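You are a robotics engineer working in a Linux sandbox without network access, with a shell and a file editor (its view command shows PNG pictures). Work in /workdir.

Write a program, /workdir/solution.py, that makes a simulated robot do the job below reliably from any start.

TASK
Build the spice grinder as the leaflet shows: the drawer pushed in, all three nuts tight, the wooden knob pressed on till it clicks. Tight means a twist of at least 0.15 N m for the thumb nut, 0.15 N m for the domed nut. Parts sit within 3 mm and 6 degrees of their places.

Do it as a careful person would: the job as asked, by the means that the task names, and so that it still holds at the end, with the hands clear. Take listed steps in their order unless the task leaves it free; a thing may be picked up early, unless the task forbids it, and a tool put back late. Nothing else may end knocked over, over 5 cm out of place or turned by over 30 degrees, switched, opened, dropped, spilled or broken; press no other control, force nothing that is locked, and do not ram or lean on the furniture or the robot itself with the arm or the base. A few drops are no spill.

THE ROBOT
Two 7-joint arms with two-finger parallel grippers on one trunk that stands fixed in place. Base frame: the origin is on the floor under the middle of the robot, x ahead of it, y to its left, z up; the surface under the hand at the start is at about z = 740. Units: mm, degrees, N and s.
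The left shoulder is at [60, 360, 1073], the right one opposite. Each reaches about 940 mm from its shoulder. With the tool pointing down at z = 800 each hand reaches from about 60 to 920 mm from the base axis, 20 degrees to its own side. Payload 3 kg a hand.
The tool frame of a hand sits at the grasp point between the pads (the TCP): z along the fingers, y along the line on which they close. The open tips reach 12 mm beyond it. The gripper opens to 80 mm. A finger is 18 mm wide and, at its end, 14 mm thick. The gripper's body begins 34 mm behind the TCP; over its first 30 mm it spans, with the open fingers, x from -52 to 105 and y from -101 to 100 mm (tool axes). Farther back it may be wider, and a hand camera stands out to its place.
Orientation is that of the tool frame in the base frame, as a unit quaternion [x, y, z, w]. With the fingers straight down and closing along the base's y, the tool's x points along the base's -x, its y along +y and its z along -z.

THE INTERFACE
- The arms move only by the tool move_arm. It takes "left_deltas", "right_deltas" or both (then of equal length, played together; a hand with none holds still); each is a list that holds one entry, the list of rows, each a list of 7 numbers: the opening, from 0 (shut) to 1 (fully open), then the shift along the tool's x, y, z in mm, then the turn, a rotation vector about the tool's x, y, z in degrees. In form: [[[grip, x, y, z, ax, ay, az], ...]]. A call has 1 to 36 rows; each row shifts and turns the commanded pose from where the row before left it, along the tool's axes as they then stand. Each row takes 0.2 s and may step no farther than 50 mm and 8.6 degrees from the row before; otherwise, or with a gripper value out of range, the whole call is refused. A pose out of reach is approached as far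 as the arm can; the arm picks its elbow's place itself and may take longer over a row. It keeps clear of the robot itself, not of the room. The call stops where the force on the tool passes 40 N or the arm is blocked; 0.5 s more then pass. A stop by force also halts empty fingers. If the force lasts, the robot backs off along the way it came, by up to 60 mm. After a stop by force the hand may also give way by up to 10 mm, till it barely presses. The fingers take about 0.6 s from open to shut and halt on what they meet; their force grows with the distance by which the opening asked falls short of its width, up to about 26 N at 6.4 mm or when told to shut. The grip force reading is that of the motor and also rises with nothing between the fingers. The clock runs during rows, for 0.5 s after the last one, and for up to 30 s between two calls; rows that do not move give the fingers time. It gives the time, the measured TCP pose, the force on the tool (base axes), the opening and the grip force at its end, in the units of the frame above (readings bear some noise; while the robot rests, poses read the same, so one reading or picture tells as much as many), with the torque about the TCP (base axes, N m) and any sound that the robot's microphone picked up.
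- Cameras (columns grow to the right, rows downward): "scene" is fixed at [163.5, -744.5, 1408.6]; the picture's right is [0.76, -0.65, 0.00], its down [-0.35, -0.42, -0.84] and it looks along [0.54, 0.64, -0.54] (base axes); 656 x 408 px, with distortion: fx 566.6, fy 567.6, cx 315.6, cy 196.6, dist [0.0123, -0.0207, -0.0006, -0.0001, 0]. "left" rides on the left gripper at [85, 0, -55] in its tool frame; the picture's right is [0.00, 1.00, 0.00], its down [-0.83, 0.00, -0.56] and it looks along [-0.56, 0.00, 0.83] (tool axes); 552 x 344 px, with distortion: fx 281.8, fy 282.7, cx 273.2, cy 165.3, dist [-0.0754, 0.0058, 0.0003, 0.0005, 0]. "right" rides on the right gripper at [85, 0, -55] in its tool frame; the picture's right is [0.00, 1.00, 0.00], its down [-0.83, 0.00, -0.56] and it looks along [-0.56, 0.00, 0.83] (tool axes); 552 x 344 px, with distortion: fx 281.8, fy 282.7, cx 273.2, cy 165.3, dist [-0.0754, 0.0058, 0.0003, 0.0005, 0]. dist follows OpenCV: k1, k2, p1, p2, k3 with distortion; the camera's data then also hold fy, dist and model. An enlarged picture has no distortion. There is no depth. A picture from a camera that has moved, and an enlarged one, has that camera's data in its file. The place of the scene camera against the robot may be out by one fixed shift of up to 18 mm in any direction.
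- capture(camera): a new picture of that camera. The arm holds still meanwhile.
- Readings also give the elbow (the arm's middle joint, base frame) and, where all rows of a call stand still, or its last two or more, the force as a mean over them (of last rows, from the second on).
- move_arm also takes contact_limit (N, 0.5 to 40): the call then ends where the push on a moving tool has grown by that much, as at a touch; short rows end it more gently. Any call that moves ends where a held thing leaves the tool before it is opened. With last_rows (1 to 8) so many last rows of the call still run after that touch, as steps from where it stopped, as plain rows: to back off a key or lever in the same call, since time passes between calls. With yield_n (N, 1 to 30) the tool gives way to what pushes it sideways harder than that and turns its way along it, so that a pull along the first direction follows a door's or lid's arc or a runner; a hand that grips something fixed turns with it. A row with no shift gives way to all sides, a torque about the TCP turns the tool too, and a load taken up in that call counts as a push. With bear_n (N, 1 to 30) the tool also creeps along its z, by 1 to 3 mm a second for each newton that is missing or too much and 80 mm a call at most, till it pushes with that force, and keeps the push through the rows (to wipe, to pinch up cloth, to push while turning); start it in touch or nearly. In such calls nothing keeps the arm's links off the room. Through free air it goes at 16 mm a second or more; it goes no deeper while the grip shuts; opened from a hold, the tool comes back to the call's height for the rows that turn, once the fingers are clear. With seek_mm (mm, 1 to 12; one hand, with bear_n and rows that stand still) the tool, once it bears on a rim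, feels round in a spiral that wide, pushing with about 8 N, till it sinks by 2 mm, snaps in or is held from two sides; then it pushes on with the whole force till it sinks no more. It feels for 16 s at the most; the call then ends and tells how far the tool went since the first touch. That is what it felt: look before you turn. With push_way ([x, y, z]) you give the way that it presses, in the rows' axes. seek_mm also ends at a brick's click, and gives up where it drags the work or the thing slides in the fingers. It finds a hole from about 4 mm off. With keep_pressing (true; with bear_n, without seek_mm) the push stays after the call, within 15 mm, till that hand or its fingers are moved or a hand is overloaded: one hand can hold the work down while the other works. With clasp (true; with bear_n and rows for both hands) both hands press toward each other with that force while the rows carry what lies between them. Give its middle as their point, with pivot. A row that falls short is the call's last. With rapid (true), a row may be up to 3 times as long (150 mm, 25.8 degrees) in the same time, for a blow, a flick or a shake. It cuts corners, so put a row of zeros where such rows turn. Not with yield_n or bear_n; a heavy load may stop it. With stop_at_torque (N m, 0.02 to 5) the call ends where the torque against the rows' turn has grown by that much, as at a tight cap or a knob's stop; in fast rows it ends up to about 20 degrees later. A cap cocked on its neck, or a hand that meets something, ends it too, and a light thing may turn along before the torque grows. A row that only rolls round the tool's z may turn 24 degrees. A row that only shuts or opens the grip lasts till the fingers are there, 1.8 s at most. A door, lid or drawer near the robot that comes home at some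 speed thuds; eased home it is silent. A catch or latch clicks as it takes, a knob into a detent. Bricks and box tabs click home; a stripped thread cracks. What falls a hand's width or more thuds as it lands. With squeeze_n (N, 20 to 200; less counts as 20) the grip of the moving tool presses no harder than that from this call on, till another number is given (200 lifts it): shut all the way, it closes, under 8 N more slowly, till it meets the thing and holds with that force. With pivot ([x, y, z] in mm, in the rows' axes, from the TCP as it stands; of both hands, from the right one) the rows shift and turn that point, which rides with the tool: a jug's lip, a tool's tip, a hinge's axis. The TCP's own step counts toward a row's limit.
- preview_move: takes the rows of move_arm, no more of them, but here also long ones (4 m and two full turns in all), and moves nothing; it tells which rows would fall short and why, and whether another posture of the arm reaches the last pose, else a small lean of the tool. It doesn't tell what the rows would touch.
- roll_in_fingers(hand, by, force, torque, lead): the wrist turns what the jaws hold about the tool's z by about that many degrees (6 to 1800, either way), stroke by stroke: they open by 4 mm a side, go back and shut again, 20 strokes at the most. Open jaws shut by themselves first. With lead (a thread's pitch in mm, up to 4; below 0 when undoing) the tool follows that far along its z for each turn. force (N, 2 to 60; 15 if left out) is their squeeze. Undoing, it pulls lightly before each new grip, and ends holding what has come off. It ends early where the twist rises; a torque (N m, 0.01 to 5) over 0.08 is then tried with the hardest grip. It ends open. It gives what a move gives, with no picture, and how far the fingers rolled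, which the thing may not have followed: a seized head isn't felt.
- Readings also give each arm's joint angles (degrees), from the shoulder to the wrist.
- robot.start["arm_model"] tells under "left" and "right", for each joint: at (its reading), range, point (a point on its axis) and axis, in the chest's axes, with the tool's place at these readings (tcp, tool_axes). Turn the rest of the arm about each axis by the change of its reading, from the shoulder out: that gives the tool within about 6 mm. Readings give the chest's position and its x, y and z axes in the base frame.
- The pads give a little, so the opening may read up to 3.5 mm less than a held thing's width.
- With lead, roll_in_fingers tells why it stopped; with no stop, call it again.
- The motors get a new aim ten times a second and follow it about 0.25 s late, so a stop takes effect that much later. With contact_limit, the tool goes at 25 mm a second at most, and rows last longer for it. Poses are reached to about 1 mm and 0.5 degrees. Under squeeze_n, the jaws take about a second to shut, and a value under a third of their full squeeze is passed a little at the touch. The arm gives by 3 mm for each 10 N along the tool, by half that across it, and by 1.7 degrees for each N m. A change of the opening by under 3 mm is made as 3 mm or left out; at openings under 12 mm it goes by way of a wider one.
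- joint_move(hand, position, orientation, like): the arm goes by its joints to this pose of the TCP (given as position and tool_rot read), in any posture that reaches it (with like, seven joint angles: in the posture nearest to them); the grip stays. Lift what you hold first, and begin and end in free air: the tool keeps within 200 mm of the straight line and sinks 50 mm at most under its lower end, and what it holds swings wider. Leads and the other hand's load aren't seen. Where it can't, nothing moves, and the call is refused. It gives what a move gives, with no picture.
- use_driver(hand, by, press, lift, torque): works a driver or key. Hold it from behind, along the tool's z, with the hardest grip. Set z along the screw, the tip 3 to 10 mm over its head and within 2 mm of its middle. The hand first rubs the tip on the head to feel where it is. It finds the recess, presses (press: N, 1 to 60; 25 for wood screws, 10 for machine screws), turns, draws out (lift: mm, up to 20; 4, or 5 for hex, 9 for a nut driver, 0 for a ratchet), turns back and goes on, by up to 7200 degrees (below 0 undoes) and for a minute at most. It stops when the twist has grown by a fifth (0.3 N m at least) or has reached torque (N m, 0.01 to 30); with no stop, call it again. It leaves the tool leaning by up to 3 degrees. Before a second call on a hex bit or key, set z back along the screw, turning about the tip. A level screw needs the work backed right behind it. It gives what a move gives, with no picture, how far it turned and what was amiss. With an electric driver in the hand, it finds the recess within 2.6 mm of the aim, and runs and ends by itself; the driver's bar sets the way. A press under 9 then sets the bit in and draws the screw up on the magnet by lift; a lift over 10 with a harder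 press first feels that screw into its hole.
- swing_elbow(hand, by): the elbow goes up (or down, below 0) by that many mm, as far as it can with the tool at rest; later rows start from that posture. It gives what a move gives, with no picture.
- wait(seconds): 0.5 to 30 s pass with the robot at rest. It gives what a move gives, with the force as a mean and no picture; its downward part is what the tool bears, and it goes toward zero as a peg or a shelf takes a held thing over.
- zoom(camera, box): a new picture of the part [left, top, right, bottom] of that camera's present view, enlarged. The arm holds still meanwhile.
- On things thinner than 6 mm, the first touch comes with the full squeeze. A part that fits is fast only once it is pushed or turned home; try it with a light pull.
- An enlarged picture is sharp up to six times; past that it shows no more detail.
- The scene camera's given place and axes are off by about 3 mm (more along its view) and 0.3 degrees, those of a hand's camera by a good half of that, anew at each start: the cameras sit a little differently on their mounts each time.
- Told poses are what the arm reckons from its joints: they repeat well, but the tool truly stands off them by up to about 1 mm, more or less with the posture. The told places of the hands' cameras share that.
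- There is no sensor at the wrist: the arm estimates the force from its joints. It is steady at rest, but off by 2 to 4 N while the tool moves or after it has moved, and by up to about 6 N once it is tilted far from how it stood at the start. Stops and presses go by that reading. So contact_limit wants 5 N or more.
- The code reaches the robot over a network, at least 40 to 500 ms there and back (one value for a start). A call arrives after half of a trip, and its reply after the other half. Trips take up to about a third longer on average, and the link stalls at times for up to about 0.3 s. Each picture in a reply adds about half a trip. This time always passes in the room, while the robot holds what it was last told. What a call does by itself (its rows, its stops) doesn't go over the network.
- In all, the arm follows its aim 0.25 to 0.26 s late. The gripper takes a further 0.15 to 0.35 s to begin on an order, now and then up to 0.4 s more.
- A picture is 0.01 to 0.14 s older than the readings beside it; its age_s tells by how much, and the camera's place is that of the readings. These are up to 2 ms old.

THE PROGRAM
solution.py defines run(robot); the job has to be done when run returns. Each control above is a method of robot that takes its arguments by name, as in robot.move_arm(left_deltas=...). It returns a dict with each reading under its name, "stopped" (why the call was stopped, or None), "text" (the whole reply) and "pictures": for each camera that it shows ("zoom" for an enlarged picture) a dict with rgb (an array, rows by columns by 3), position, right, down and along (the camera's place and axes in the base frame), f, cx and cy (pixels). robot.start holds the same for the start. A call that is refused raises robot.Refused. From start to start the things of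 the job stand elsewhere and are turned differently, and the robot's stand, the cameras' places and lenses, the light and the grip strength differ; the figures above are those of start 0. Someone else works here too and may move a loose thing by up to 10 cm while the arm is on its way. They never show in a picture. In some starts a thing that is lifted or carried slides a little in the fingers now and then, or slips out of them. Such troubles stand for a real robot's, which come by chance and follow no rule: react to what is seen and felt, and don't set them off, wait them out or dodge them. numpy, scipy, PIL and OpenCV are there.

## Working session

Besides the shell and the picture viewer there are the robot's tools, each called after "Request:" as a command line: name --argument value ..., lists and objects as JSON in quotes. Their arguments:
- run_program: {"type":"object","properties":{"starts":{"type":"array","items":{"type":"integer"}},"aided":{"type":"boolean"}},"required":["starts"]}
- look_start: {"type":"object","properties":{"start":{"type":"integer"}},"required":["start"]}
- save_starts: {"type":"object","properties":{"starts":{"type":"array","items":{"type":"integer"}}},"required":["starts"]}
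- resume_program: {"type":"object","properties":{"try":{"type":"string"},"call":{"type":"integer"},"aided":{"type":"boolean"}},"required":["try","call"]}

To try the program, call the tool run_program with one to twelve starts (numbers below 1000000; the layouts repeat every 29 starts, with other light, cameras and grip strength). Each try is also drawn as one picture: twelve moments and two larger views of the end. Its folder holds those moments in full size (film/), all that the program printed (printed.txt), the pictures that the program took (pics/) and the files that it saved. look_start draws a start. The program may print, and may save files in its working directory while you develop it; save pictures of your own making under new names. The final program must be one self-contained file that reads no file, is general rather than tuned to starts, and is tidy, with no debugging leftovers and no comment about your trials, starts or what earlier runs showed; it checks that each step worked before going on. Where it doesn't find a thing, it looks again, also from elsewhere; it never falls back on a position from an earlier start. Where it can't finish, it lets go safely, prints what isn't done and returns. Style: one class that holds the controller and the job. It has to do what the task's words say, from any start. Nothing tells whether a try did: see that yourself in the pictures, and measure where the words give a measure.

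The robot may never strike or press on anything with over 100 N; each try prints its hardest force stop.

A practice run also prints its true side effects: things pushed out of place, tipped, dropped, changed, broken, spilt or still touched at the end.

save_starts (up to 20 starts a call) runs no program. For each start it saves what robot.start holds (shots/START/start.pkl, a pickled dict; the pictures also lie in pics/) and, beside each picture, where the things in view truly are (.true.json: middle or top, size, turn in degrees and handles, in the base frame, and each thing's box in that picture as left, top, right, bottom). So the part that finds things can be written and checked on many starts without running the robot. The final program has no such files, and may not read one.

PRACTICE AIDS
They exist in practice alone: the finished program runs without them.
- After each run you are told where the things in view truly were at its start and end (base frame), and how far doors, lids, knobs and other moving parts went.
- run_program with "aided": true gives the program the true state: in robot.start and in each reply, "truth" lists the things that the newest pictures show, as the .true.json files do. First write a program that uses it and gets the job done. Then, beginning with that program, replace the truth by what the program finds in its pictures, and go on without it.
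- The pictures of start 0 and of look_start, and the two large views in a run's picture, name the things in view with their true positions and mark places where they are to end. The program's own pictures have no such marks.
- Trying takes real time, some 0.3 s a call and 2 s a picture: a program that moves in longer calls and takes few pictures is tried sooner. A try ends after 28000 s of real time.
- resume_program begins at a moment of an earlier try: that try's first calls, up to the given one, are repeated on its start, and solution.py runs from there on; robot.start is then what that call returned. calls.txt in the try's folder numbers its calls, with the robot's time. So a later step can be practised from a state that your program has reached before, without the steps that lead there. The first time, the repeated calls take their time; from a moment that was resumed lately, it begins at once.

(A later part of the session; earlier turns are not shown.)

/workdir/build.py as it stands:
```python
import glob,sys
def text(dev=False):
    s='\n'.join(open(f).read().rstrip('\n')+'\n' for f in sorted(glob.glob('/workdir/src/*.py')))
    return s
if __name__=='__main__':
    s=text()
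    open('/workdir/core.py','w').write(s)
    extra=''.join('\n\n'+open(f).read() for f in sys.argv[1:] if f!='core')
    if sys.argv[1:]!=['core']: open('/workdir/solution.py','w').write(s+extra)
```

View /workdir/runs/045_start32/film.png

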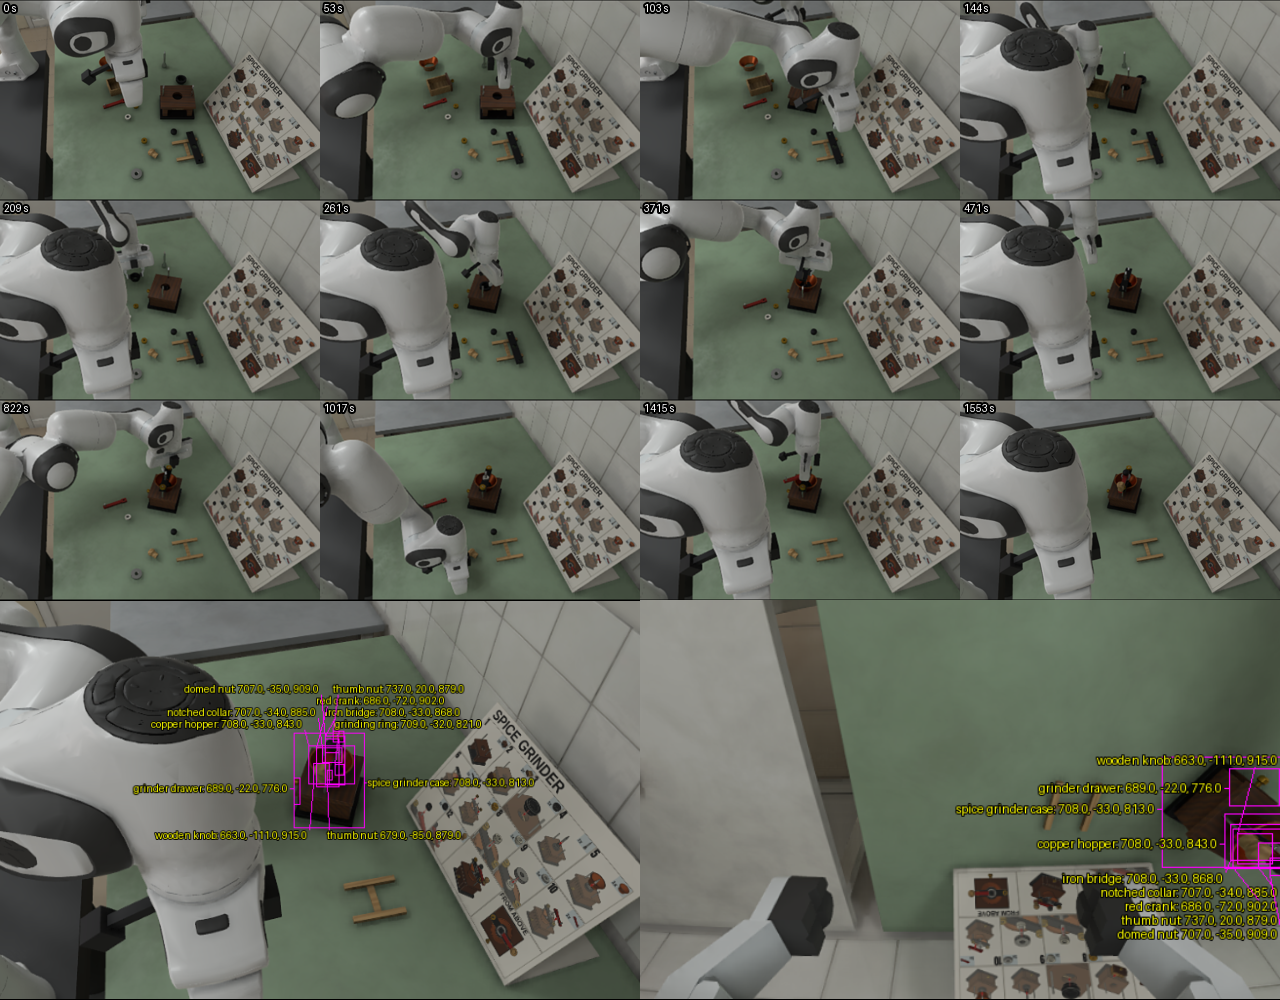

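```bash
cd /workdir && cp solution.py fallback_045.py; ls runs/045_start32
```

```text
calls.txt
film
film.png
pics
printed.txt
solution.py
```

```bash
cd /workdir && python build.py devhooks.py && cat sm.sh lg.sh
```

```text
for d in runs/$1*; do echo -n "$d: "; grep "^==\|^!!" $d/log.txt | grep -v RECOVER | sed 's/== //; s/ (call /@/; s/, [0-9]* s, real [0-9]*)//' | cut -c1-120 | tr '\n' ';'; grep "^==" $d/log.txt | tail -1; done
# usage: lg.sh run 'from label'
sed -n "/== $2/,\$p" runs/$1*/log.txt | grep -v "see #[0-9]* case: OK" | sed 's/moved(tool)/mv/; s/true-err/err/; s/stopped in row/stop row/; s/the force on the tool changed by as much as was asked.*/contact/; s/  */ /g' | cut -c1-${3:-170}
```

Request:
run_program --starts '[29,31,34,36,37,38,39,40,41,42,44,45]' --aided true

```text
start 29: the program ran to its end; ended at 1592 s after 656 calls; force stops 0; side effects: none; picture: runs/046_start29/film.png
truly, at the start (base frame, mm): spice grinder case middle [726.0, 45.0, 813.0], turned 67.0 degrees; grinder drawer middle [537.0, 155.0, 762.0], turned -121.0 degrees; grinding ring middle [503.0, 8.0, 751.0], turned -130.0 degrees; cone shaft middle [743.0, 229.0, 791.0], turned -116.0 degrees; copper hopper middle [515.0, 315.0, 761.0], turned 106.0 degrees; iron bridge middle [758.0, -213.0, 754.0], turned -84.0 degrees; white bushing middle [811.0, -134.0, 747.0], turned -85.0 degrees; notched collar middle [528.0, -116.0, 744.0], turned 111.0 degrees; red crank middle [574.0, -133.0, 758.0], turned 7.0 degrees; thumb nut middle [526.0, -266.0, 747.0], turned 1.0 degrees; thumb nut middle [693.0, -366.0, 747.0], turned -23.0 degrees; domed nut middle [593.0, 26.0, 749.0], turned -48.0 degrees; wooden knob middle [417.0, -63.0, 754.0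], turned 151.0 degrees; grinder parts rest middle [730.0, -217.0, 745.0], turned -84.0 degrees; leaflet middle [969.0, -317.0, 873.0], turned -98.0 degrees
truly, at the end (base frame, mm): spice grinder case middle [676.0, 17.0, 813.0], turned -159.0 degrees; grinder drawer middle [668.0, 38.0, 776.0], turned -158.0 degrees; grinding ring middle [677.0, 18.0, 821.0], turned -144.0 degrees; cone shaft middle [675.0, 17.0, 862.0], turned 12.0 degrees; copper hopper middle [676.0, 18.0, 843.0], turned 98.0 degrees; iron bridge middle [676.0, 17.0, 868.0], turned -159.0 degrees; notched collar middle [675.0, 17.0, 885.0], turned 124.0 degrees; red crank middle [634.0, 1.0, 902.0], turned -159.0 degrees; thumb nut middle [732.0, 39.0, 879.0], turned -113.0 degrees; thumb nut middle [620.0, -5.0, 879.0], turned 5.0 degrees; domed nut middle [673.0, 17.0, 909.0], turned 21.0 degrees; wooden knob middle [591.0, -15.0, 915.0], turned 97.0 degrees
tighten first: the first thumb nut is not tight

start 31: the program ran to its end; ended at 1732 s after 693 calls; force stops 0; side effects: none; picture: runs/046_start31/film.png
truly, at the start (base frame, mm): spice grinder case middle [669.0, 47.0, 813.0], turned -88.0 degrees; grinder drawer middle [835.0, 28.0, 762.0], turned -154.0 degrees; grinding ring middle [683.0, 218.0, 751.0], turned 140.0 degrees; cone shaft middle [776.0, 317.0, 791.0], turned -78.0 degrees; copper hopper middle [643.0, 406.0, 761.0], turned -63.0 degrees; iron bridge middle [758.0, -156.0, 754.0], turned -98.0 degrees; white bushing middle [442.0, 148.0, 747.0], turned -54.0 degrees; notched collar middle [514.0, -270.0, 744.0], turned -155.0 degrees; red crank middle [407.0, -100.0, 752.0], turned 118.0 degrees; thumb nut middle [486.0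, 8.0, 747.0], turned 109.0 degrees; thumb nut middle [490.0, 91.0, 747.0], turned 153.0 degrees; domed nut middle [542.0, -12.0, 749.0], turned 172.0 degrees; wooden knob middle [599.0, -81.0, 754.0], turned -130.0 degrees; grinder parts rest middle [730.0, -152.0, 745.0], turned -98.0 degrees; leaflet middle [949.0, -279.0, 873.0], turned -90.0 degrees
truly, at the end (base frame, mm): spice grinder case middle [669.0, 47.0, 813.0], turned -87.0 degrees; grinder drawer middle [647.0, 47.0, 776.0], turned -87.0 degrees; grinding ring middle [669.0, 48.0, 821.0], turned -169.0 degrees; cone shaft middle [670.0, 47.0, 862.0], turned 83.0 degrees; copper hopper middle [670.0, 48.0, 843.0], turned -91.0 degrees; iron bridge middle [670.0, 47.0, 868.0], turned -87.0 degrees; notched collar middle [669.0, 46.0, 885.0], turned -132.0 degrees; red crank middle [672.0, 2.0, 902.0], turned -87.0 degrees; thumb nut middle [666.0, 107.0, 879.0], turned -80.0 degrees; thumb nut middle [672.0, -13.0, 879.0], turned 115.0 degrees; domed nut middle [670.0, 45.0, 909.0], turned 149.0 degrees; wooden knob middle [674.0, -43.0, 915.0], turned -134.0 degrees
drawer: the drawer slipped out of the fingers
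ring: the ring slipped out of the fingers
crank: the crank slipped out of the fingers
domed nut: the domed nut is not where it was

start 34: the program ran to its end; ended at 813 s after 442 calls; force stops 0; side effects: none; picture: runs/046_start34/film.png
truly, at the start (base frame, mm): spice grinder case middle [454.0, 95.0, 813.0], turned 7.0 degrees; grinder drawer middle [708.0, 167.0, 762.0], turned -71.0 degrees; grinding ring middle [679.0, -9.0, 751.0], turned 70.0 degrees; cone shaft middle [847.0, 282.0, 791.0], turned -86.0 degrees; copper hopper middle [572.0, 435.0, 761.0], turned 156.0 degrees; iron bridge middle [740.0, -136.0, 754.0], turned -81.0 degrees; white bushing middle [504.0, -167.0, 747.0], turned 141.0 degrees; notched collar middle [600.0, -30.0, 744.0], turned -132.0 degrees; red crank middle [463.0, -61.0, 752.0], turned -158.0 degrees; thumb nut middle [766.0, -15.0, 747.0], turned -141.0 degrees; thumb nut middle [739.0, -284.0, 747.0], turned -145.0 degrees; domed nut middle [585.0, -123.0, 749.0], turned 70.0 degrees; wooden knob middle [670.0, -254.0, 754.0], turned -31.0 degrees; grinder parts rest middle [712.0, -140.0, 745.0], turned -81.0 degrees
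truly, at the end (base frame, mm): spice grinder case middle [544.0, 143.0, 813.0], turned -76.0 degrees; grinder drawer middle [522.0, 137.0, 776.0], turned -76.0 degrees; grinding ring middle [544.0, 142.0, 821.0], turned 30.0 degrees; cone shaft middle [544.0, 142.0, 861.0], turned -74.0 degrees; copper hopper middle [544.0, 142.0, 843.0], turned 145.0 degrees; iron bridge middle [544.0, 142.0, 868.0], turned -77.0 degrees; white bushing middle [504.0, -167.0, 747.0], turned 141.0 degrees; notched collar middle [600.0, -30.0, 744.0], turned -132.0 degrees; red crank middle [463.0, -61.0, 752.0], turned -158.0 degrees; thumb nut middle [530.0, 201.0, 885.0], turned 178.0 degrees; thumb nut middle [558.0, 84.0, 880.0], turned 111.0 degrees; domed nut middle [585.0, -123.0, 749.0], turned 70.0 degrees; wooden knob middle [670.0, -254.0, 754.0], turned -31.0 degrees; grinder parts rest middle [712.0, -139.0, 745.0], turned -81.0 degrees
second thumb nut: the case is not where it was
second thumb nut: the second thumb nut slipped out of the fingers
second thumb nut: not found: second thumb nut
second thumb nut: not found: second thumb nut
second thumb nut: not found: second thumb nut
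second thumb nut: not found: second thumb nut
second thumb nut: not found: second thumb nut
second thumb nut: not found: second thumb nut

start 36: the program ran to its end; ended at 1399 s after 646 calls; force stops 1, the hardest at 40 N; side effects: none; picture: runs/046_start36/film.png
truly, at the start (base frame, mm): spice grinder case middle [783.0, 105.0, 813.0], turned 9.0 degrees; grinder drawer middle [655.0, 288.0, 762.0], turned -91.0 degrees; grinding ring middle [752.0, 500.0, 751.0], turned -45.0 degrees; cone shaft middle [897.0, 236.0, 791.0], turned -101.0 degrees; copper hopper middle [495.0, 338.0, 761.0], turned -167.0 degrees; iron bridge middle [821.0, -128.0, 754.0], turned -98.0 degrees; white bushing middle [647.0, 128.0, 747.0], turned -52.0 degrees; notched collar middle [689.0, -29.0, 744.0], turned 72.0 degrees; red crank middle [500.0, 117.0, 752.0], turned 153.0 degrees; thumb nut middle [700.0, -293.0, 747.0], turned 36.0 degrees; thumb nut middle [616.0, -169.0, 747.0], turned 90.0 degrees; domed nut middle [664.0, 67.0, 749.0], turned -151.0 degrees; wooden knob middle [617.0, -57.0, 754.0], turned 54.0 degrees
truly, at the end (base frame, mm): spice grinder case middle [703.0, 101.0, 813.0], turned 2.0 degrees; grinder drawer middle [703.0, 79.0, 776.0], turned 2.0 degrees; grinding ring middle [702.0, 101.0, 821.0], turned -82.0 degrees; cone shaft middle [704.0, 101.0, 862.0], turned 173.0 degrees; copper hopper middle [703.0, 101.0, 843.0], turned -166.0 degrees; iron bridge middle [703.0, 101.0, 868.0], turned -179.0 degrees; notched collar middle [705.0, 101.0, 885.0], turned 0.0 degrees; red crank middle [749.0, 102.0, 902.0], turned 2.0 degrees; thumb nut middle [643.0, 99.0, 879.0], turned -81.0 degrees; thumb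 nut middle [763.0, 103.0, 879.0], turned 101.0 degrees; domed nut middle [706.0, 101.0, 909.0], turned -89.0 degrees; wooden knob middle [794.0, 104.0, 915.0], turned -15.0 degrees
shaft: the shaft has shifted in the fingers

start 37: the program ran to its end; ended at 1896 s after 867 calls; force stops 0; side effects: none; picture: runs/046_start37/film.png
truly, at the start (base frame, mm): spice grinder case middle [755.0, 59.0, 813.0], turned -1.0 degrees; grinder drawer middle [560.0, 97.0, 762.0], turned 123.0 degrees; grinding ring middle [881.0, 346.0, 751.0], turned -97.0 degrees; cone shaft middle [719.0, 261.0, 791.0], turned -112.0 degrees; copper hopper middle [573.0, 299.0, 761.0], turned 141.0 degrees; iron bridge middle [772.0, -235.0, 754.0], turned -107.0 degrees; white bushing middle [710.0, -72.0, 747.0], turned -55.0 degrees; notched collar middle [508.0, -149.0, 744.0], turned -40.0 degrees; red crank middle [432.0, -196.0, 752.0], turned -99.0 degrees; thumb nut middle [791.0, -84.0, 747.0], turned -144.0 degrees; thumb nut middle [598.0, -85.0, 747.0], turned -130.0 degrees; domed nut middle [893.0, -108.0, 749.0], turned -51.0 degrees; wooden knob middle [643.0, -218.0, 754.0], turned 114.0 degrees; grinder parts rest middle [745.0, -227.0, 745.0], turned -107.0 degrees
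truly, at the end (base frame, mm): spice grinder case middle [610.0, 15.0, 813.0], turned -96.0 degrees; grinder drawer middle [588.0, 16.0, 776.0], turned -96.0 degrees; grinding ring middle [610.0, 16.0, 821.0], turned -141.0 degrees; cone shaft middle [610.0, 14.0, 862.0], turned 165.0 degrees; copper hopper middle [609.0, 15.0, 843.0], turned 103.0 degrees; iron bridge middle [610.0, 14.0, 868.0], turned -96.0 degrees; notched collar middle [610.0, 13.0, 885.0], turned -38.0 degrees; red crank middle [605.0, -30.0, 902.0], turned -96.0 degrees; thumb nut middle [616.0, 74.0, 879.0], turned 31.0 degrees; thumb nut middle [603.0, -45.0, 879.0], turned -108.0 degrees; domed nut middle [609.0, 12.0, 909.0], turned 26.0 degrees; wooden knob middle [600.0, -76.0, 915.0], turned -35.0 degrees
bridge: the bridge is not seated
tighten first: the case is not where it was

start 38: the program ran to its end; ended at 1484 s after 713 calls; force stops 0; side effects: none; picture: runs/046_start38/film.png
truly, at the start (base frame, mm): spice grinder case middle [888.0, 46.0, 813.0], turned 59.0 degrees; grinder drawer middle [694.0, 4.0, 762.0], turned -4.0 degrees; grinding ring middle [452.0, -6.0, 751.0], turned -169.0 degrees; cone shaft middle [738.0, 270.0, 791.0], turned -72.0 degrees; copper hopper middle [511.0, 257.0, 761.0], turned 42.0 degrees; iron bridge middle [749.0, -258.0, 754.0], turned -83.0 degrees; white bushing middle [816.0, -286.0, 747.0], turned 31.0 degrees; notched collar middle [672.0, -137.0, 744.0], turned -76.0 degrees; red crank middle [768.0, -128.0, 752.0], turned 35.0 degrees; thumb nut middle [652.0, -391.0, 747.0], turned 119.0 degrees; thumb nut middle [610.0, -112.0, 747.0], turned 163.0 degrees; domed nut middle [850.0, -201.0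, 749.0], turned -9.0 degrees; wooden knob middle [474.0, -307.0, 754.0], turned -170.0 degrees; grinder parts rest middle [721.0, -261.0, 745.0], turned -83.0 degrees
truly, at the end (base frame, mm): spice grinder case middle [620.0, 48.0, 813.0], turned -54.0 degrees; grinder drawer middle [603.0, 35.0, 776.0], turned -54.0 degrees; grinding ring middle [620.0, 49.0, 821.0], turned -179.0 degrees; cone shaft middle [621.0, 48.0, 862.0], turned 117.0 degrees; copper hopper middle [621.0, 48.0, 843.0], turned 32.0 degrees; iron bridge middle [620.0, 49.0, 868.0], turned -54.0 degrees; notched collar middle [621.0, 48.0, 885.0], turned -50.0 degrees; red crank middle [646.0, 12.0, 902.0], turned -54.0 degrees; thumb nut middle [585.0, 97.0, 879.0], turned -73.0 degrees; thumb nut middle [656.0, 0.0, 879.0], turned -160.0 degrees; domed nut middle [621.0, 47.0, 909.0], turned 80.0 degrees; wooden knob middle [673.0, -25.0, 916.0], turned -1.0 degrees
tighten first: the case is not where it was

start 39: the program ran to its end; ended at 1326 s after 564 calls; force stops 1, the hardest at 40 N; side effects: none; picture: runs/046_start39/film.png
truly, at the start (base frame, mm): spice grinder case middle [661.0, -20.0, 813.0], turned 76.0 degrees; grinder drawer middle [512.0, 222.0, 762.0], turned 19.0 degrees; grinding ring middle [794.0, -32.0, 751.0], turned -107.0 degrees; cone shaft middle [694.0, 117.0, 791.0], turned -75.0 degrees; copper hopper middle [681.0, 301.0, 761.0], turned 91.0 degrees; iron bridge middle [736.0, -300.0, 754.0], turned -90.0 degrees; white bushing middle [674.0, -219.0, 747.0], turned -160.0 degrees; notched collar middle [578.0, -158.0, 744.0], turned -107.0 degrees; red crank middle [548.0, -239.0, 752.0], turned 0.0 degrees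; thumb nut middle [517.0, 78.0, 747.0], turned -150.0 degrees; thumb nut middle [676.0, -146.0, 747.0], turned 56.0 degrees; domed nut middle [819.0, -242.0, 749.0], turned 24.0 degrees; wooden knob middle [612.0, -300.0, 754.0], turned 149.0 degrees; grinder parts rest middle [708.0, -300.0, 745.0], turned -90.0 degrees
truly, at the end (base frame, mm): spice grinder case middle [619.0, 1.0, 813.0], turned -18.0 degrees; grinder drawer middle [612.0, -20.0, 776.0], turned -18.0 degrees; grinding ring middle [618.0, 1.0, 821.0], turned 65.0 degrees; cone shaft middle [620.0, 1.0, 862.0], turned 153.0 degrees; copper hopper middle [619.0, 1.0, 843.0], turned 88.0 degrees; iron bridge middle [619.0, 1.0, 868.0], turned 162.0 degrees; white bushing middle [620.0, 1.0, 874.0], turned -123.0 degrees; notched collar middle [620.0, 1.0, 885.0], turned -132.0 degrees; red crank middle [662.0, -13.0, 902.0], turned -18.0 degrees; thumb nut middle [676.0, -17.0, 879.0], turned -175.0 degrees; thumb nut middle [562.0, 19.0, 879.0], turned -175.0 degrees; domed nut middle [621.0, 0.0, 909.0], turned -110.0 degrees; wooden knob middle [706.0, -27.0, 915.0], turned 115.0 degrees

start 40: the program ran to its end; ended at 1514 s after 638 calls; force stops 0; side effects: none; picture: runs/046_start40/film.png
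truly, at the start (base frame, mm): spice grinder case middle [805.0, 92.0, 813.0], turned -116.0 degrees; grinder drawer middle [627.0, 282.0, 762.0], turned -124.0 degrees; grinding ring middle [839.0, 391.0, 751.0], turned 144.0 degrees; cone shaft middle [841.0, 294.0, 791.0], turned -82.0 degrees; copper hopper middle [633.0, 440.0, 761.0], turned -174.0 degrees; iron bridge middle [846.0, -194.0, 754.0], turned -86.0 degrees; white bushing middle [670.0, 40.0, 747.0], turned 47.0 degrees; notched collar middle [529.0, -130.0, 744.0], turned 117.0 degrees; red crank middle [694.0, -132.0, 752.0], turned 113.0 degrees; thumb nut middle [660.0, -293.0, 747.0], turned -58.0 degrees; thumb nut middle [627.0, 121.0, 747.0], turned 143.0 degrees; domed nut middle [555.0, -67.0, 749.0], turned 46.0 degrees; wooden knob middle [405.0, -192.0, 754.0], turned -116.0 degrees
truly, at the end (base frame, mm): spice grinder case middle [622.0, 43.0, 813.0], turned -120.0 degrees; grinder drawer middle [603.0, 54.0, 776.0], turned -120.0 degrees; grinding ring middle [622.0, 43.0, 821.0], turned 115.0 degrees; cone shaft middle [622.0, 42.0, 862.0], turned 50.0 degrees; copper hopper middle [622.0, 42.0, 843.0], turned -173.0 degrees; iron bridge middle [622.0, 43.0, 868.0], turned -120.0 degrees; notched collar middle [622.0, 41.0, 885.0], turned 125.0 degrees; red crank middle [600.0, 4.0, 902.0], turned -121.0 degrees; thumb nut middle [652.0, 95.0, 879.0], turned -136.0 degrees; thumb nut middle [592.0, -9.0, 879.0], turned -154.0 degrees; domed nut middle [621.0, 40.0, 909.0], turned 105.0 degrees; wooden knob middle [577.0, -36.0, 915.0], turned -49.0 degrees
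knob: the crank is not seen

start 41: the program ran to its end; ended at 1755 s after 695 calls; force stops 0; side effects: none; picture: runs/046_start41/film.png
truly, at the start (base frame, mm): spice grinder case middle [531.0, 252.0, 813.0], turned 107.0 degrees; grinder drawer middle [529.0, 40.0, 762.0], turned 83.0 degrees; grinding ring middle [883.0, 272.0, 751.0], turned 74.0 degrees; cone shaft middle [662.0, 292.0, 791.0], turned -120.0 degrees; copper hopper middle [731.0, 426.0, 761.0], turned 87.0 degrees; iron bridge middle [747.0, -207.0, 754.0], turned -95.0 degrees; white bushing middle [556.0, -212.0, 747.0], turned 145.0 degrees; notched collar middle [776.0, -55.0, 744.0], turned -95.0 degrees; red crank middle [651.0, -268.0, 752.0], turned -85.0 degrees; thumb nut middle [549.0, -126.0, 747.0], turned 33.0 degrees; thumb nut middle [811.0, -185.0, 747.0], turned -127.0 degrees; domed nut middle [457.0, -209.0, 749.0], turned -44.0 degrees; wooden knob middle [550.0, -66.0, 754.0], turned -29.0 degrees; grinder parts rest middle [719.0, -205.0, 745.0], turned -95.0 degrees; leaflet middle [954.0, -195.0, 873.0], turned -91.0 degrees
truly, at the end (base frame, mm): spice grinder case middle [620.0, 39.0, 813.0], turned -137.0 degrees; grinder drawer middle [605.0, 55.0, 776.0], turned -137.0 degrees; grinding ring middle [621.0, 40.0, 821.0], turned 74.0 degrees; cone shaft middle [620.0, 39.0, 862.0], turned 33.0 degrees; copper hopper middle [620.0, 39.0, 843.0], turned 98.0 degrees; iron bridge middle [620.0, 40.0, 868.0], turned -137.0 degrees; white bushing middle [620.0, 39.0, 874.0], turned 178.0 degrees; notched collar middle [619.0, 39.0, 886.0], turned -97.0 degrees; red crank middle [587.0, 9.0, 902.0], turned -137.0 degrees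; thumb nut middle [577.0, -2.0, 879.0], turned -168.0 degrees; thumb nut middle [664.0, 80.0, 879.0], turned 150.0 degrees; domed nut middle [618.0, 38.0, 909.0], turned 42.0 degrees; wooden knob middle [553.0, -22.0, 916.0], turned -83.0 degrees
drawer: the drawer slipped out of the fingers
hopper: the hopper slipped out of the fingers
first thumb nut: the fingers missed the first thumb nut

start 42: the program ran to its end; ended at 1557 s after 606 calls; force stops 0; side effects: none; picture: runs/046_start42/film.png
truly, at the start (base frame, mm): spice grinder case middle [616.0, -75.0, 813.0], turned 169.0 degrees; grinder drawer middle [516.0, 100.0, 762.0], turned 90.0 degrees; grinding ring middle [877.0, -94.0, 751.0], turned 125.0 degrees; cone shaft middle [746.0, 125.0, 791.0], turned -64.0 degrees; copper hopper middle [587.0, 281.0, 761.0], turned -129.0 degrees; iron bridge middle [663.0, -272.0, 754.0], turned -70.0 degrees; white bushing middle [436.0, -240.0, 747.0], turned -129.0 degrees; notched collar middle [455.0, -82.0, 744.0], turned -65.0 degrees; red crank middle [682.0, -463.0, 752.0], turned 77.0 degrees; thumb nut middle [763.0, -101.0, 747.0], turned 150.0 degrees; thumb nut middle [452.0, -442.0, 747.0], turned -172.0 degrees; domed nut middle [482.0, -148.0, 749.0], turned -130.0 degrees; wooden knob middle [743.0, -196.0, 754.0], turned 25.0 degrees; grinder parts rest middle [637.0, -282.0, 745.0], turned -70.0 degrees
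truly, at the end (base frame, mm): spice grinder case middle [617.0, -44.0, 813.0], turned -152.0 degrees; grinder drawer middle [607.0, -25.0, 776.0], turned -152.0 degrees; grinding ring middle [618.0, -44.0, 821.0], turned -100.0 degrees; cone shaft middle [617.0, -44.0, 862.0], turned 19.0 degrees; copper hopper middle [617.0, -43.0, 843.0], turned -130.0 degrees; iron bridge middle [617.0, -44.0, 868.0], turned 28.0 degrees; white bushing middle [616.0, -45.0, 873.0], turned -107.0 degrees; notched collar middle [616.0, -45.0, 885.0], turned -64.0 degrees; red crank middle [577.0, -65.0, 902.0], turned -152.0 degrees; thumb nut middle [564.0, -72.0, 879.0], turned 174.0 degrees; thumb nut middle [670.0, -16.0, 879.0], turned 109.0 degrees; domed nut middle [615.0, -45.0, 909.0], turned -141.0 degrees; wooden knob middle [537.0, -86.0, 915.0], turned -77.0 degrees
drawer: the drawer is not where it was
shaft: the shaft slipped out of the fingers

start 44: the program ran to its end; ended at 1600 s after 608 calls; force stops 0; side effects: none; picture: runs/046_start44/film.png
truly, at the start (base frame, mm): spice grinder case middle [739.0, 100.0, 813.0], turned 91.0 degrees; grinder drawer middle [546.0, 163.0, 762.0], turned 72.0 degrees; grinding ring middle [893.0, 277.0, 751.0], turned -164.0 degrees; cone shaft middle [804.0, 346.0, 791.0], turned -80.0 degrees; copper hopper middle [661.0, 339.0, 761.0], turned 52.0 degrees; iron bridge middle [842.0, -104.0, 754.0], turned -89.0 degrees; white bushing middle [827.0, -225.0, 747.0], turned -36.0 degrees; notched collar middle [548.0, -142.0, 744.0], turned 83.0 degrees; red crank middle [855.0, 142.0, 752.0], turned 101.0 degrees; thumb nut middle [501.0, 32.0, 747.0], turned 76.0 degrees; thumb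 nut middle [722.0, -73.0, 747.0], turned 134.0 degrees; domed nut middle [621.0, -38.0, 749.0], turned -111.0 degrees; wooden knob middle [659.0, -211.0, 754.0], turned 25.0 degrees
truly, at the end (base frame, mm): spice grinder case middle [701.0, 78.0, 813.0], turned -148.0 degrees; grinder drawer middle [690.0, 96.0, 776.0], turned -148.0 degrees; grinding ring middle [702.0, 78.0, 821.0], turned -178.0 degrees; cone shaft middle [700.0, 77.0, 862.0], turned 22.0 degrees; copper hopper middle [701.0, 78.0, 843.0], turned 53.0 degrees; iron bridge middle [701.0, 78.0, 868.0], turned -148.0 degrees; notched collar middle [700.0, 77.0, 886.0], turned 77.0 degrees; red crank middle [662.0, 54.0, 902.0], turned -149.0 degrees; thumb nut middle [650.0, 46.0, 879.0], turned 154.0 degrees; thumb nut middle [752.0, 109.0, 879.0], turned -22.0 degrees; domed nut middle [699.0, 76.0, 909.0], turned -104.0 degrees; wooden knob middle [623.0, 31.0, 915.0], turned -53.0 degrees
crank: the crank slipped out of the fingers

start 45: the program ran to its end; ended at 1580 s after 595 calls; force stops 1, the hardest at 41 N; side effects: none; picture: runs/046_start45/film.png
truly, at the start (base frame, mm): spice grinder case middle [694.0, 53.0, 813.0], turned 56.0 degrees; grinder drawer middle [604.0, 292.0, 762.0], turned 66.0 degrees; grinding ring middle [857.0, 186.0, 751.0], turned 86.0 degrees; cone shaft middle [723.0, 199.0, 791.0], turned -55.0 degrees; copper hopper middle [615.0, 429.0, 761.0], turned -172.0 degrees; iron bridge middle [808.0, -180.0, 754.0], turned -90.0 degrees; white bushing middle [511.0, 43.0, 747.0], turned 135.0 degrees; notched collar middle [613.0, -289.0, 744.0], turned -127.0 degrees; red crank middle [854.0, -30.0, 752.0], turned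 96.0 degrees; thumb nut middle [753.0, -75.0, 747.0], turned 79.0 degrees; thumb nut middle [578.0, -193.0, 747.0], turned -97.0 degrees; domed nut middle [483.0, -42.0, 749.0], turned 109.0 degrees; wooden knob middle [625.0, -94.0, 754.0], turned -137.0 degrees; grinder parts rest middle [780.0, -180.0, 745.0], turned -90.0 degrees
truly, at the end (base frame, mm): spice grinder case middle [641.0, 76.0, 813.0], turned -163.0 degrees; grinder drawer middle [635.0, 97.0, 776.0], turned -163.0 degrees; grinding ring middle [642.0, 76.0, 821.0], turned 86.0 degrees; cone shaft middle [641.0, 76.0, 862.0], turned 9.0 degrees; copper hopper middle [642.0, 77.0, 843.0], turned -169.0 degrees; iron bridge middle [642.0, 76.0, 868.0], turned -163.0 degrees; notched collar middle [641.0, 76.0, 885.0], turned -108.0 degrees; red crank middle [599.0, 63.0, 902.0], turned -162.0 degrees; thumb nut middle [698.0, 94.0, 879.0], turned -35.0 degrees; thumb nut middle [584.0, 58.0, 879.0], turned -30.0 degrees; domed nut middle [640.0, 76.0, 909.0], turned 108.0 degrees; wooden knob middle [556.0, 48.0, 916.0], turned -8.0 degrees
```

```bash
cd /workdir; sed -n "/== second thumb nut/,\$p" runs/046_start34/log.txt | sed 's/moved(tool)/mv/; s/true-err/err/; s/  */ /g' | cut -c1-230 | head -40; for s in 37 38; do echo; grep -B6 "case is not where" runs/046_start$s/log.txt | sed 's/moved(tool)/mv/; s/true-err/err/; s/  */ /g' | cut -c1-230; done
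```

```text
== second thumb nut (call 240, 487 s, real 422)
 pick second thumb nut right at [765. -15. 755.] heading -0 lean [0. 0. 0.]
 see #244 second thumb nut: OK q0.71 c0.83 [765.44 -14.74 739.4 ] y-0.00 t0.06 mv [-0.59 0.45 0.6 ] [-0.01 -0.06 0. ] err [-0.57 0.25 -0.6 ] yaw -141.0 tilt 0
 #246 495s r {'contact_limit': 10} p[765.0, -15.6, 755.1] F[0.6, 0.8, 1.4] gap 39.9 
 gap 22.9
 see #252 case: OK q0.66 c0.58 [559.96 101.09 739.59] y-71.57 t0.16 mv [0.26 0.04 0.32] [ 0.11 -0.1 -0.08] err [-1.04 0.3 0.09] yaw -72.0 tilt 0
 see #253 second thumb nut: OK q0.84 c0.74 [543.37 156.93 923.94] y-26.49 t1.12 mv [-1.43 0.06 0.16] [-0.02 -0.9 -0. ] err [ 0.24 -0.03 -1.06] yaw -168.0 tilt 1
 see #259 case: OK q0.71 c0.58 [560.22 101.33 739.64] y-71.48 t0.13 mv [-0.13 0.33 -0.06] [-0.02 0. -0.09] err [-0.8 0.51 0.14] yaw -72.0 tilt 0
 see #260 second thumb nut: OK q0.82 c0.76 [541.06 158.03 893.85] y-26.35 t0.54 mv [-0.3 -0. 0.16] [ 0.06 -0.37 0. ] err [ 0.02 0.08 -1.15] yaw -168.0 tilt 1
 #265 514s r {'contact_limit': 6} p[540.9, 159.1, 900.0] F[0.8, 0.5, 0.5] gap 22.9 stopped in row 4 (right hand): the force on the tool changed by as much as was asked; the 
 #266 531s r {'bear_n': 9, 'seek_mm': 4} p[531.2, 160.3, 892.1] F[-3.1, -4.5, 11.2] gap 22.8 the right tool went since the first touch: [-9.5, 1.8, -0.3]
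 see #267 second thumb nut: OK q0.85 c0.78 [532.5 159.87 877.22] y-24.83 t0.91 mv [ 0.07 0.01 -0.48] [ 0.11 -0.75 0. ] err [ 0.39 -0.11 -0.78] yaw -168.0 tilt 0
 see #270 case: FAIL q0.30 c0.57 [556.82 103.58 739.42] y-72.16 t0.02 mv [4.03 0.51 0.37] [-0.13 0.05 0.67] err [ 2.8 -8.41 -10.08] yaw -74.0 tilt 9
!! second thumb nut: the case is not where it was
== RECOVER (call 270, 534 s, real 460)
 #271 536s r {} p[539.4, 162.0, 929.6] F[-0.3, -0.2, 1.3] gap 0.0 stopped in row 3 (right hand): the held thing left the tool; the commanded pose is now the 
!! second thumb nut: the second thumb nut slipped out of the fingers
== RECOVER (call 271, 536 s, real 462)
!! second thumb nut: not found: second thumb nut
== RECOVER (call 300, 584 s, real 500)
!! second thumb nut: not found: second thumb nut
== RECOVER (call 328, 627 s, real 530)
 #331 642s r {'position': [450.0, -520.0, 1160.0], 'orientation': [0.0, 1.0, 0.0, 6.123233995736766e-17], 'like': [-27.033099515775778, -24.99055338518617, 3.966682301893533, 131.03357324264363, 1.7426738214322883, 73.901910882231
!! second thumb nut: not found: second thumb nut
== RECOVER (call 357, 675 s, real 560)
!! second thumb nut: not found: second thumb nut
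== RECOVER (call 385, 718 s, real 587)
!! second thumb nut: not found: second thumb nut
== RECOVER (call 413, 765 s, real 615)
!! second thumb nut: not found: second thumb nut
AUDIT drawe [0.5, -0.5, -1.0] t0 y0; ring [1.0, -0.2, -0.5] t0; shaft [1.0, -0.2, -0.5] t0; hoppe [1.0, -0.2, 0.0] t0; bridg [1.0, -0.2, 0.0] t0; bushi [291.1, -113.8, -126.5] t0; colla [181.4, 12.5, -141.5] t0; crank [134.3, -127

 wring False 0.0/0.11 0.0/0.06 0.0/-0.03 0.0/-0.07 0.0/-0.16 0.0/0.04 0.0/0.0 0.0/-0.14 0.0/-0.06 0.0/0.04 0.0/0.0 0.0/0.01 0.0/0.02 0.0/-0.05 0.0/-0.11 0.0/-0.02 0.0/-0.13 0.0/-0.02 0.0/-0.09 0.0/-0.15 0.0/-0.12 0.0/-0.01 0.0/-0.
 #473 1043s r {'by': 1800, 'force': 15, 'torque': 0.2, 'lead': 1.0} p[623.1, -12.9, 891.9] F[-1.5, -0.7, -0.2] gap 0.0 the jaws are shut, and hold nothing fingers rolled: 0.0 | strokes: 0
 wring False 0.0/-0.03 0.0/-0.01 0.0/0.01 0.0/-0.06 0.0/0.04 0.0/-0.05 0.0/-0.08 0.0/-0.07 0.0/-0.15 0.0/-0.11 0.0/0.04 0.0/-0.01 0.0/-0.06 0.0/-0.13 0.0/-0.08 0.0/-0.11 0.0/-0.14 0.0/0.01 0.0/-0.05 0.0/0.07 0.0/-0.17 0.0/0.03 0.0
 #527 1114s r {'by': 1800, 'force': 15, 'torque': 0.2, 'lead': 1.0} p[623.4, -13.0, 892.3] F[-0.8, -0.2, -0.5] gap 0.0 the jaws are shut, and hold nothing fingers rolled: 0.0 | strokes: 0
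 wring False 0.0/0.03 0.0/-0.09 0.0/-0.01 0.0/-0.04 0.0/0.01 0.0/-0.05 0.0/-0.08 0.0/-0.11 0.0/-0.01 0.0/-0.1 0.0/-0.12 0.0/0.06 0.0/0.06 0.0/-0.13 0.0/-0.1 0.0/0.03 0.0/-0.04 0.0/-0.11 0.0/-0.01 0.0/0.01 0.0/-0.01 0.0/-0.03 0.0/-
 see #582 case: FAIL q0.15 c0.28 [604.25 41.67 740.14] y-73.59 t0.07 mv [-0.3 -0.14 -0.84] [ 0.18 0.2 -0.18] err [-5.79 25.75 0.64] yaw -95.0 tilt 0
!! tighten first: the case is not where it was

 see #350 first thumb nut: OK q0.71 c0.74 [662.75 0.47 872.43] y15.32 t0.83 mv [-0.12 0.08 0.11] [ 0.21 -0.19 0.01] err [-0.35 -0.51 -0.57] yaw 88.0 tilt 0
 sighted first thumb nut True [ 60.4 0.43 132.87] y59.99 t0.85
 #355 752s r {'contact_limit': 10} p[663.3, 0.9, 889.5] F[-0.6, -0.6, 1.7] gap 34.6 
 #360 782s r {'by': 1800, 'force': 15, 'torque': 0.2, 'lead': 1.0} p[662.5, 0.7, 889.2] F[-1.7, -0.5, 1.5] gap 36.8 the twist at the wrist rose to the torque asked for fingers rolled: 94.0 | strokes: 4
 wring True 36.8/0.05 21.7/0.09 21.7/0.21 21.7/0.35 21.7/0.3 21.7/0.32 21.7/0.18 21.7/0.16 21.7/-0.02 21.7/0.27 21.7/0.45 21.7/0.42 36.8/0.1 36.8/0.16 21.7/0.15 21.7/0.39 21.7/0.31 22.0/0.39 22.4/0.34 22.8/0.31 22.8/0.09 22.4/0.09
 see #389 case: FAIL q0.25 c0.43 [619.44 43.16 739.92] y-46.67 t0.03 mv [-0.33 0.06 -0.3 ] [-0.02 0.07 2.01] err [-0.52 -7.84 0.42] yaw -52.0 tilt 0
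!! tighten first: the case is not where it was
```

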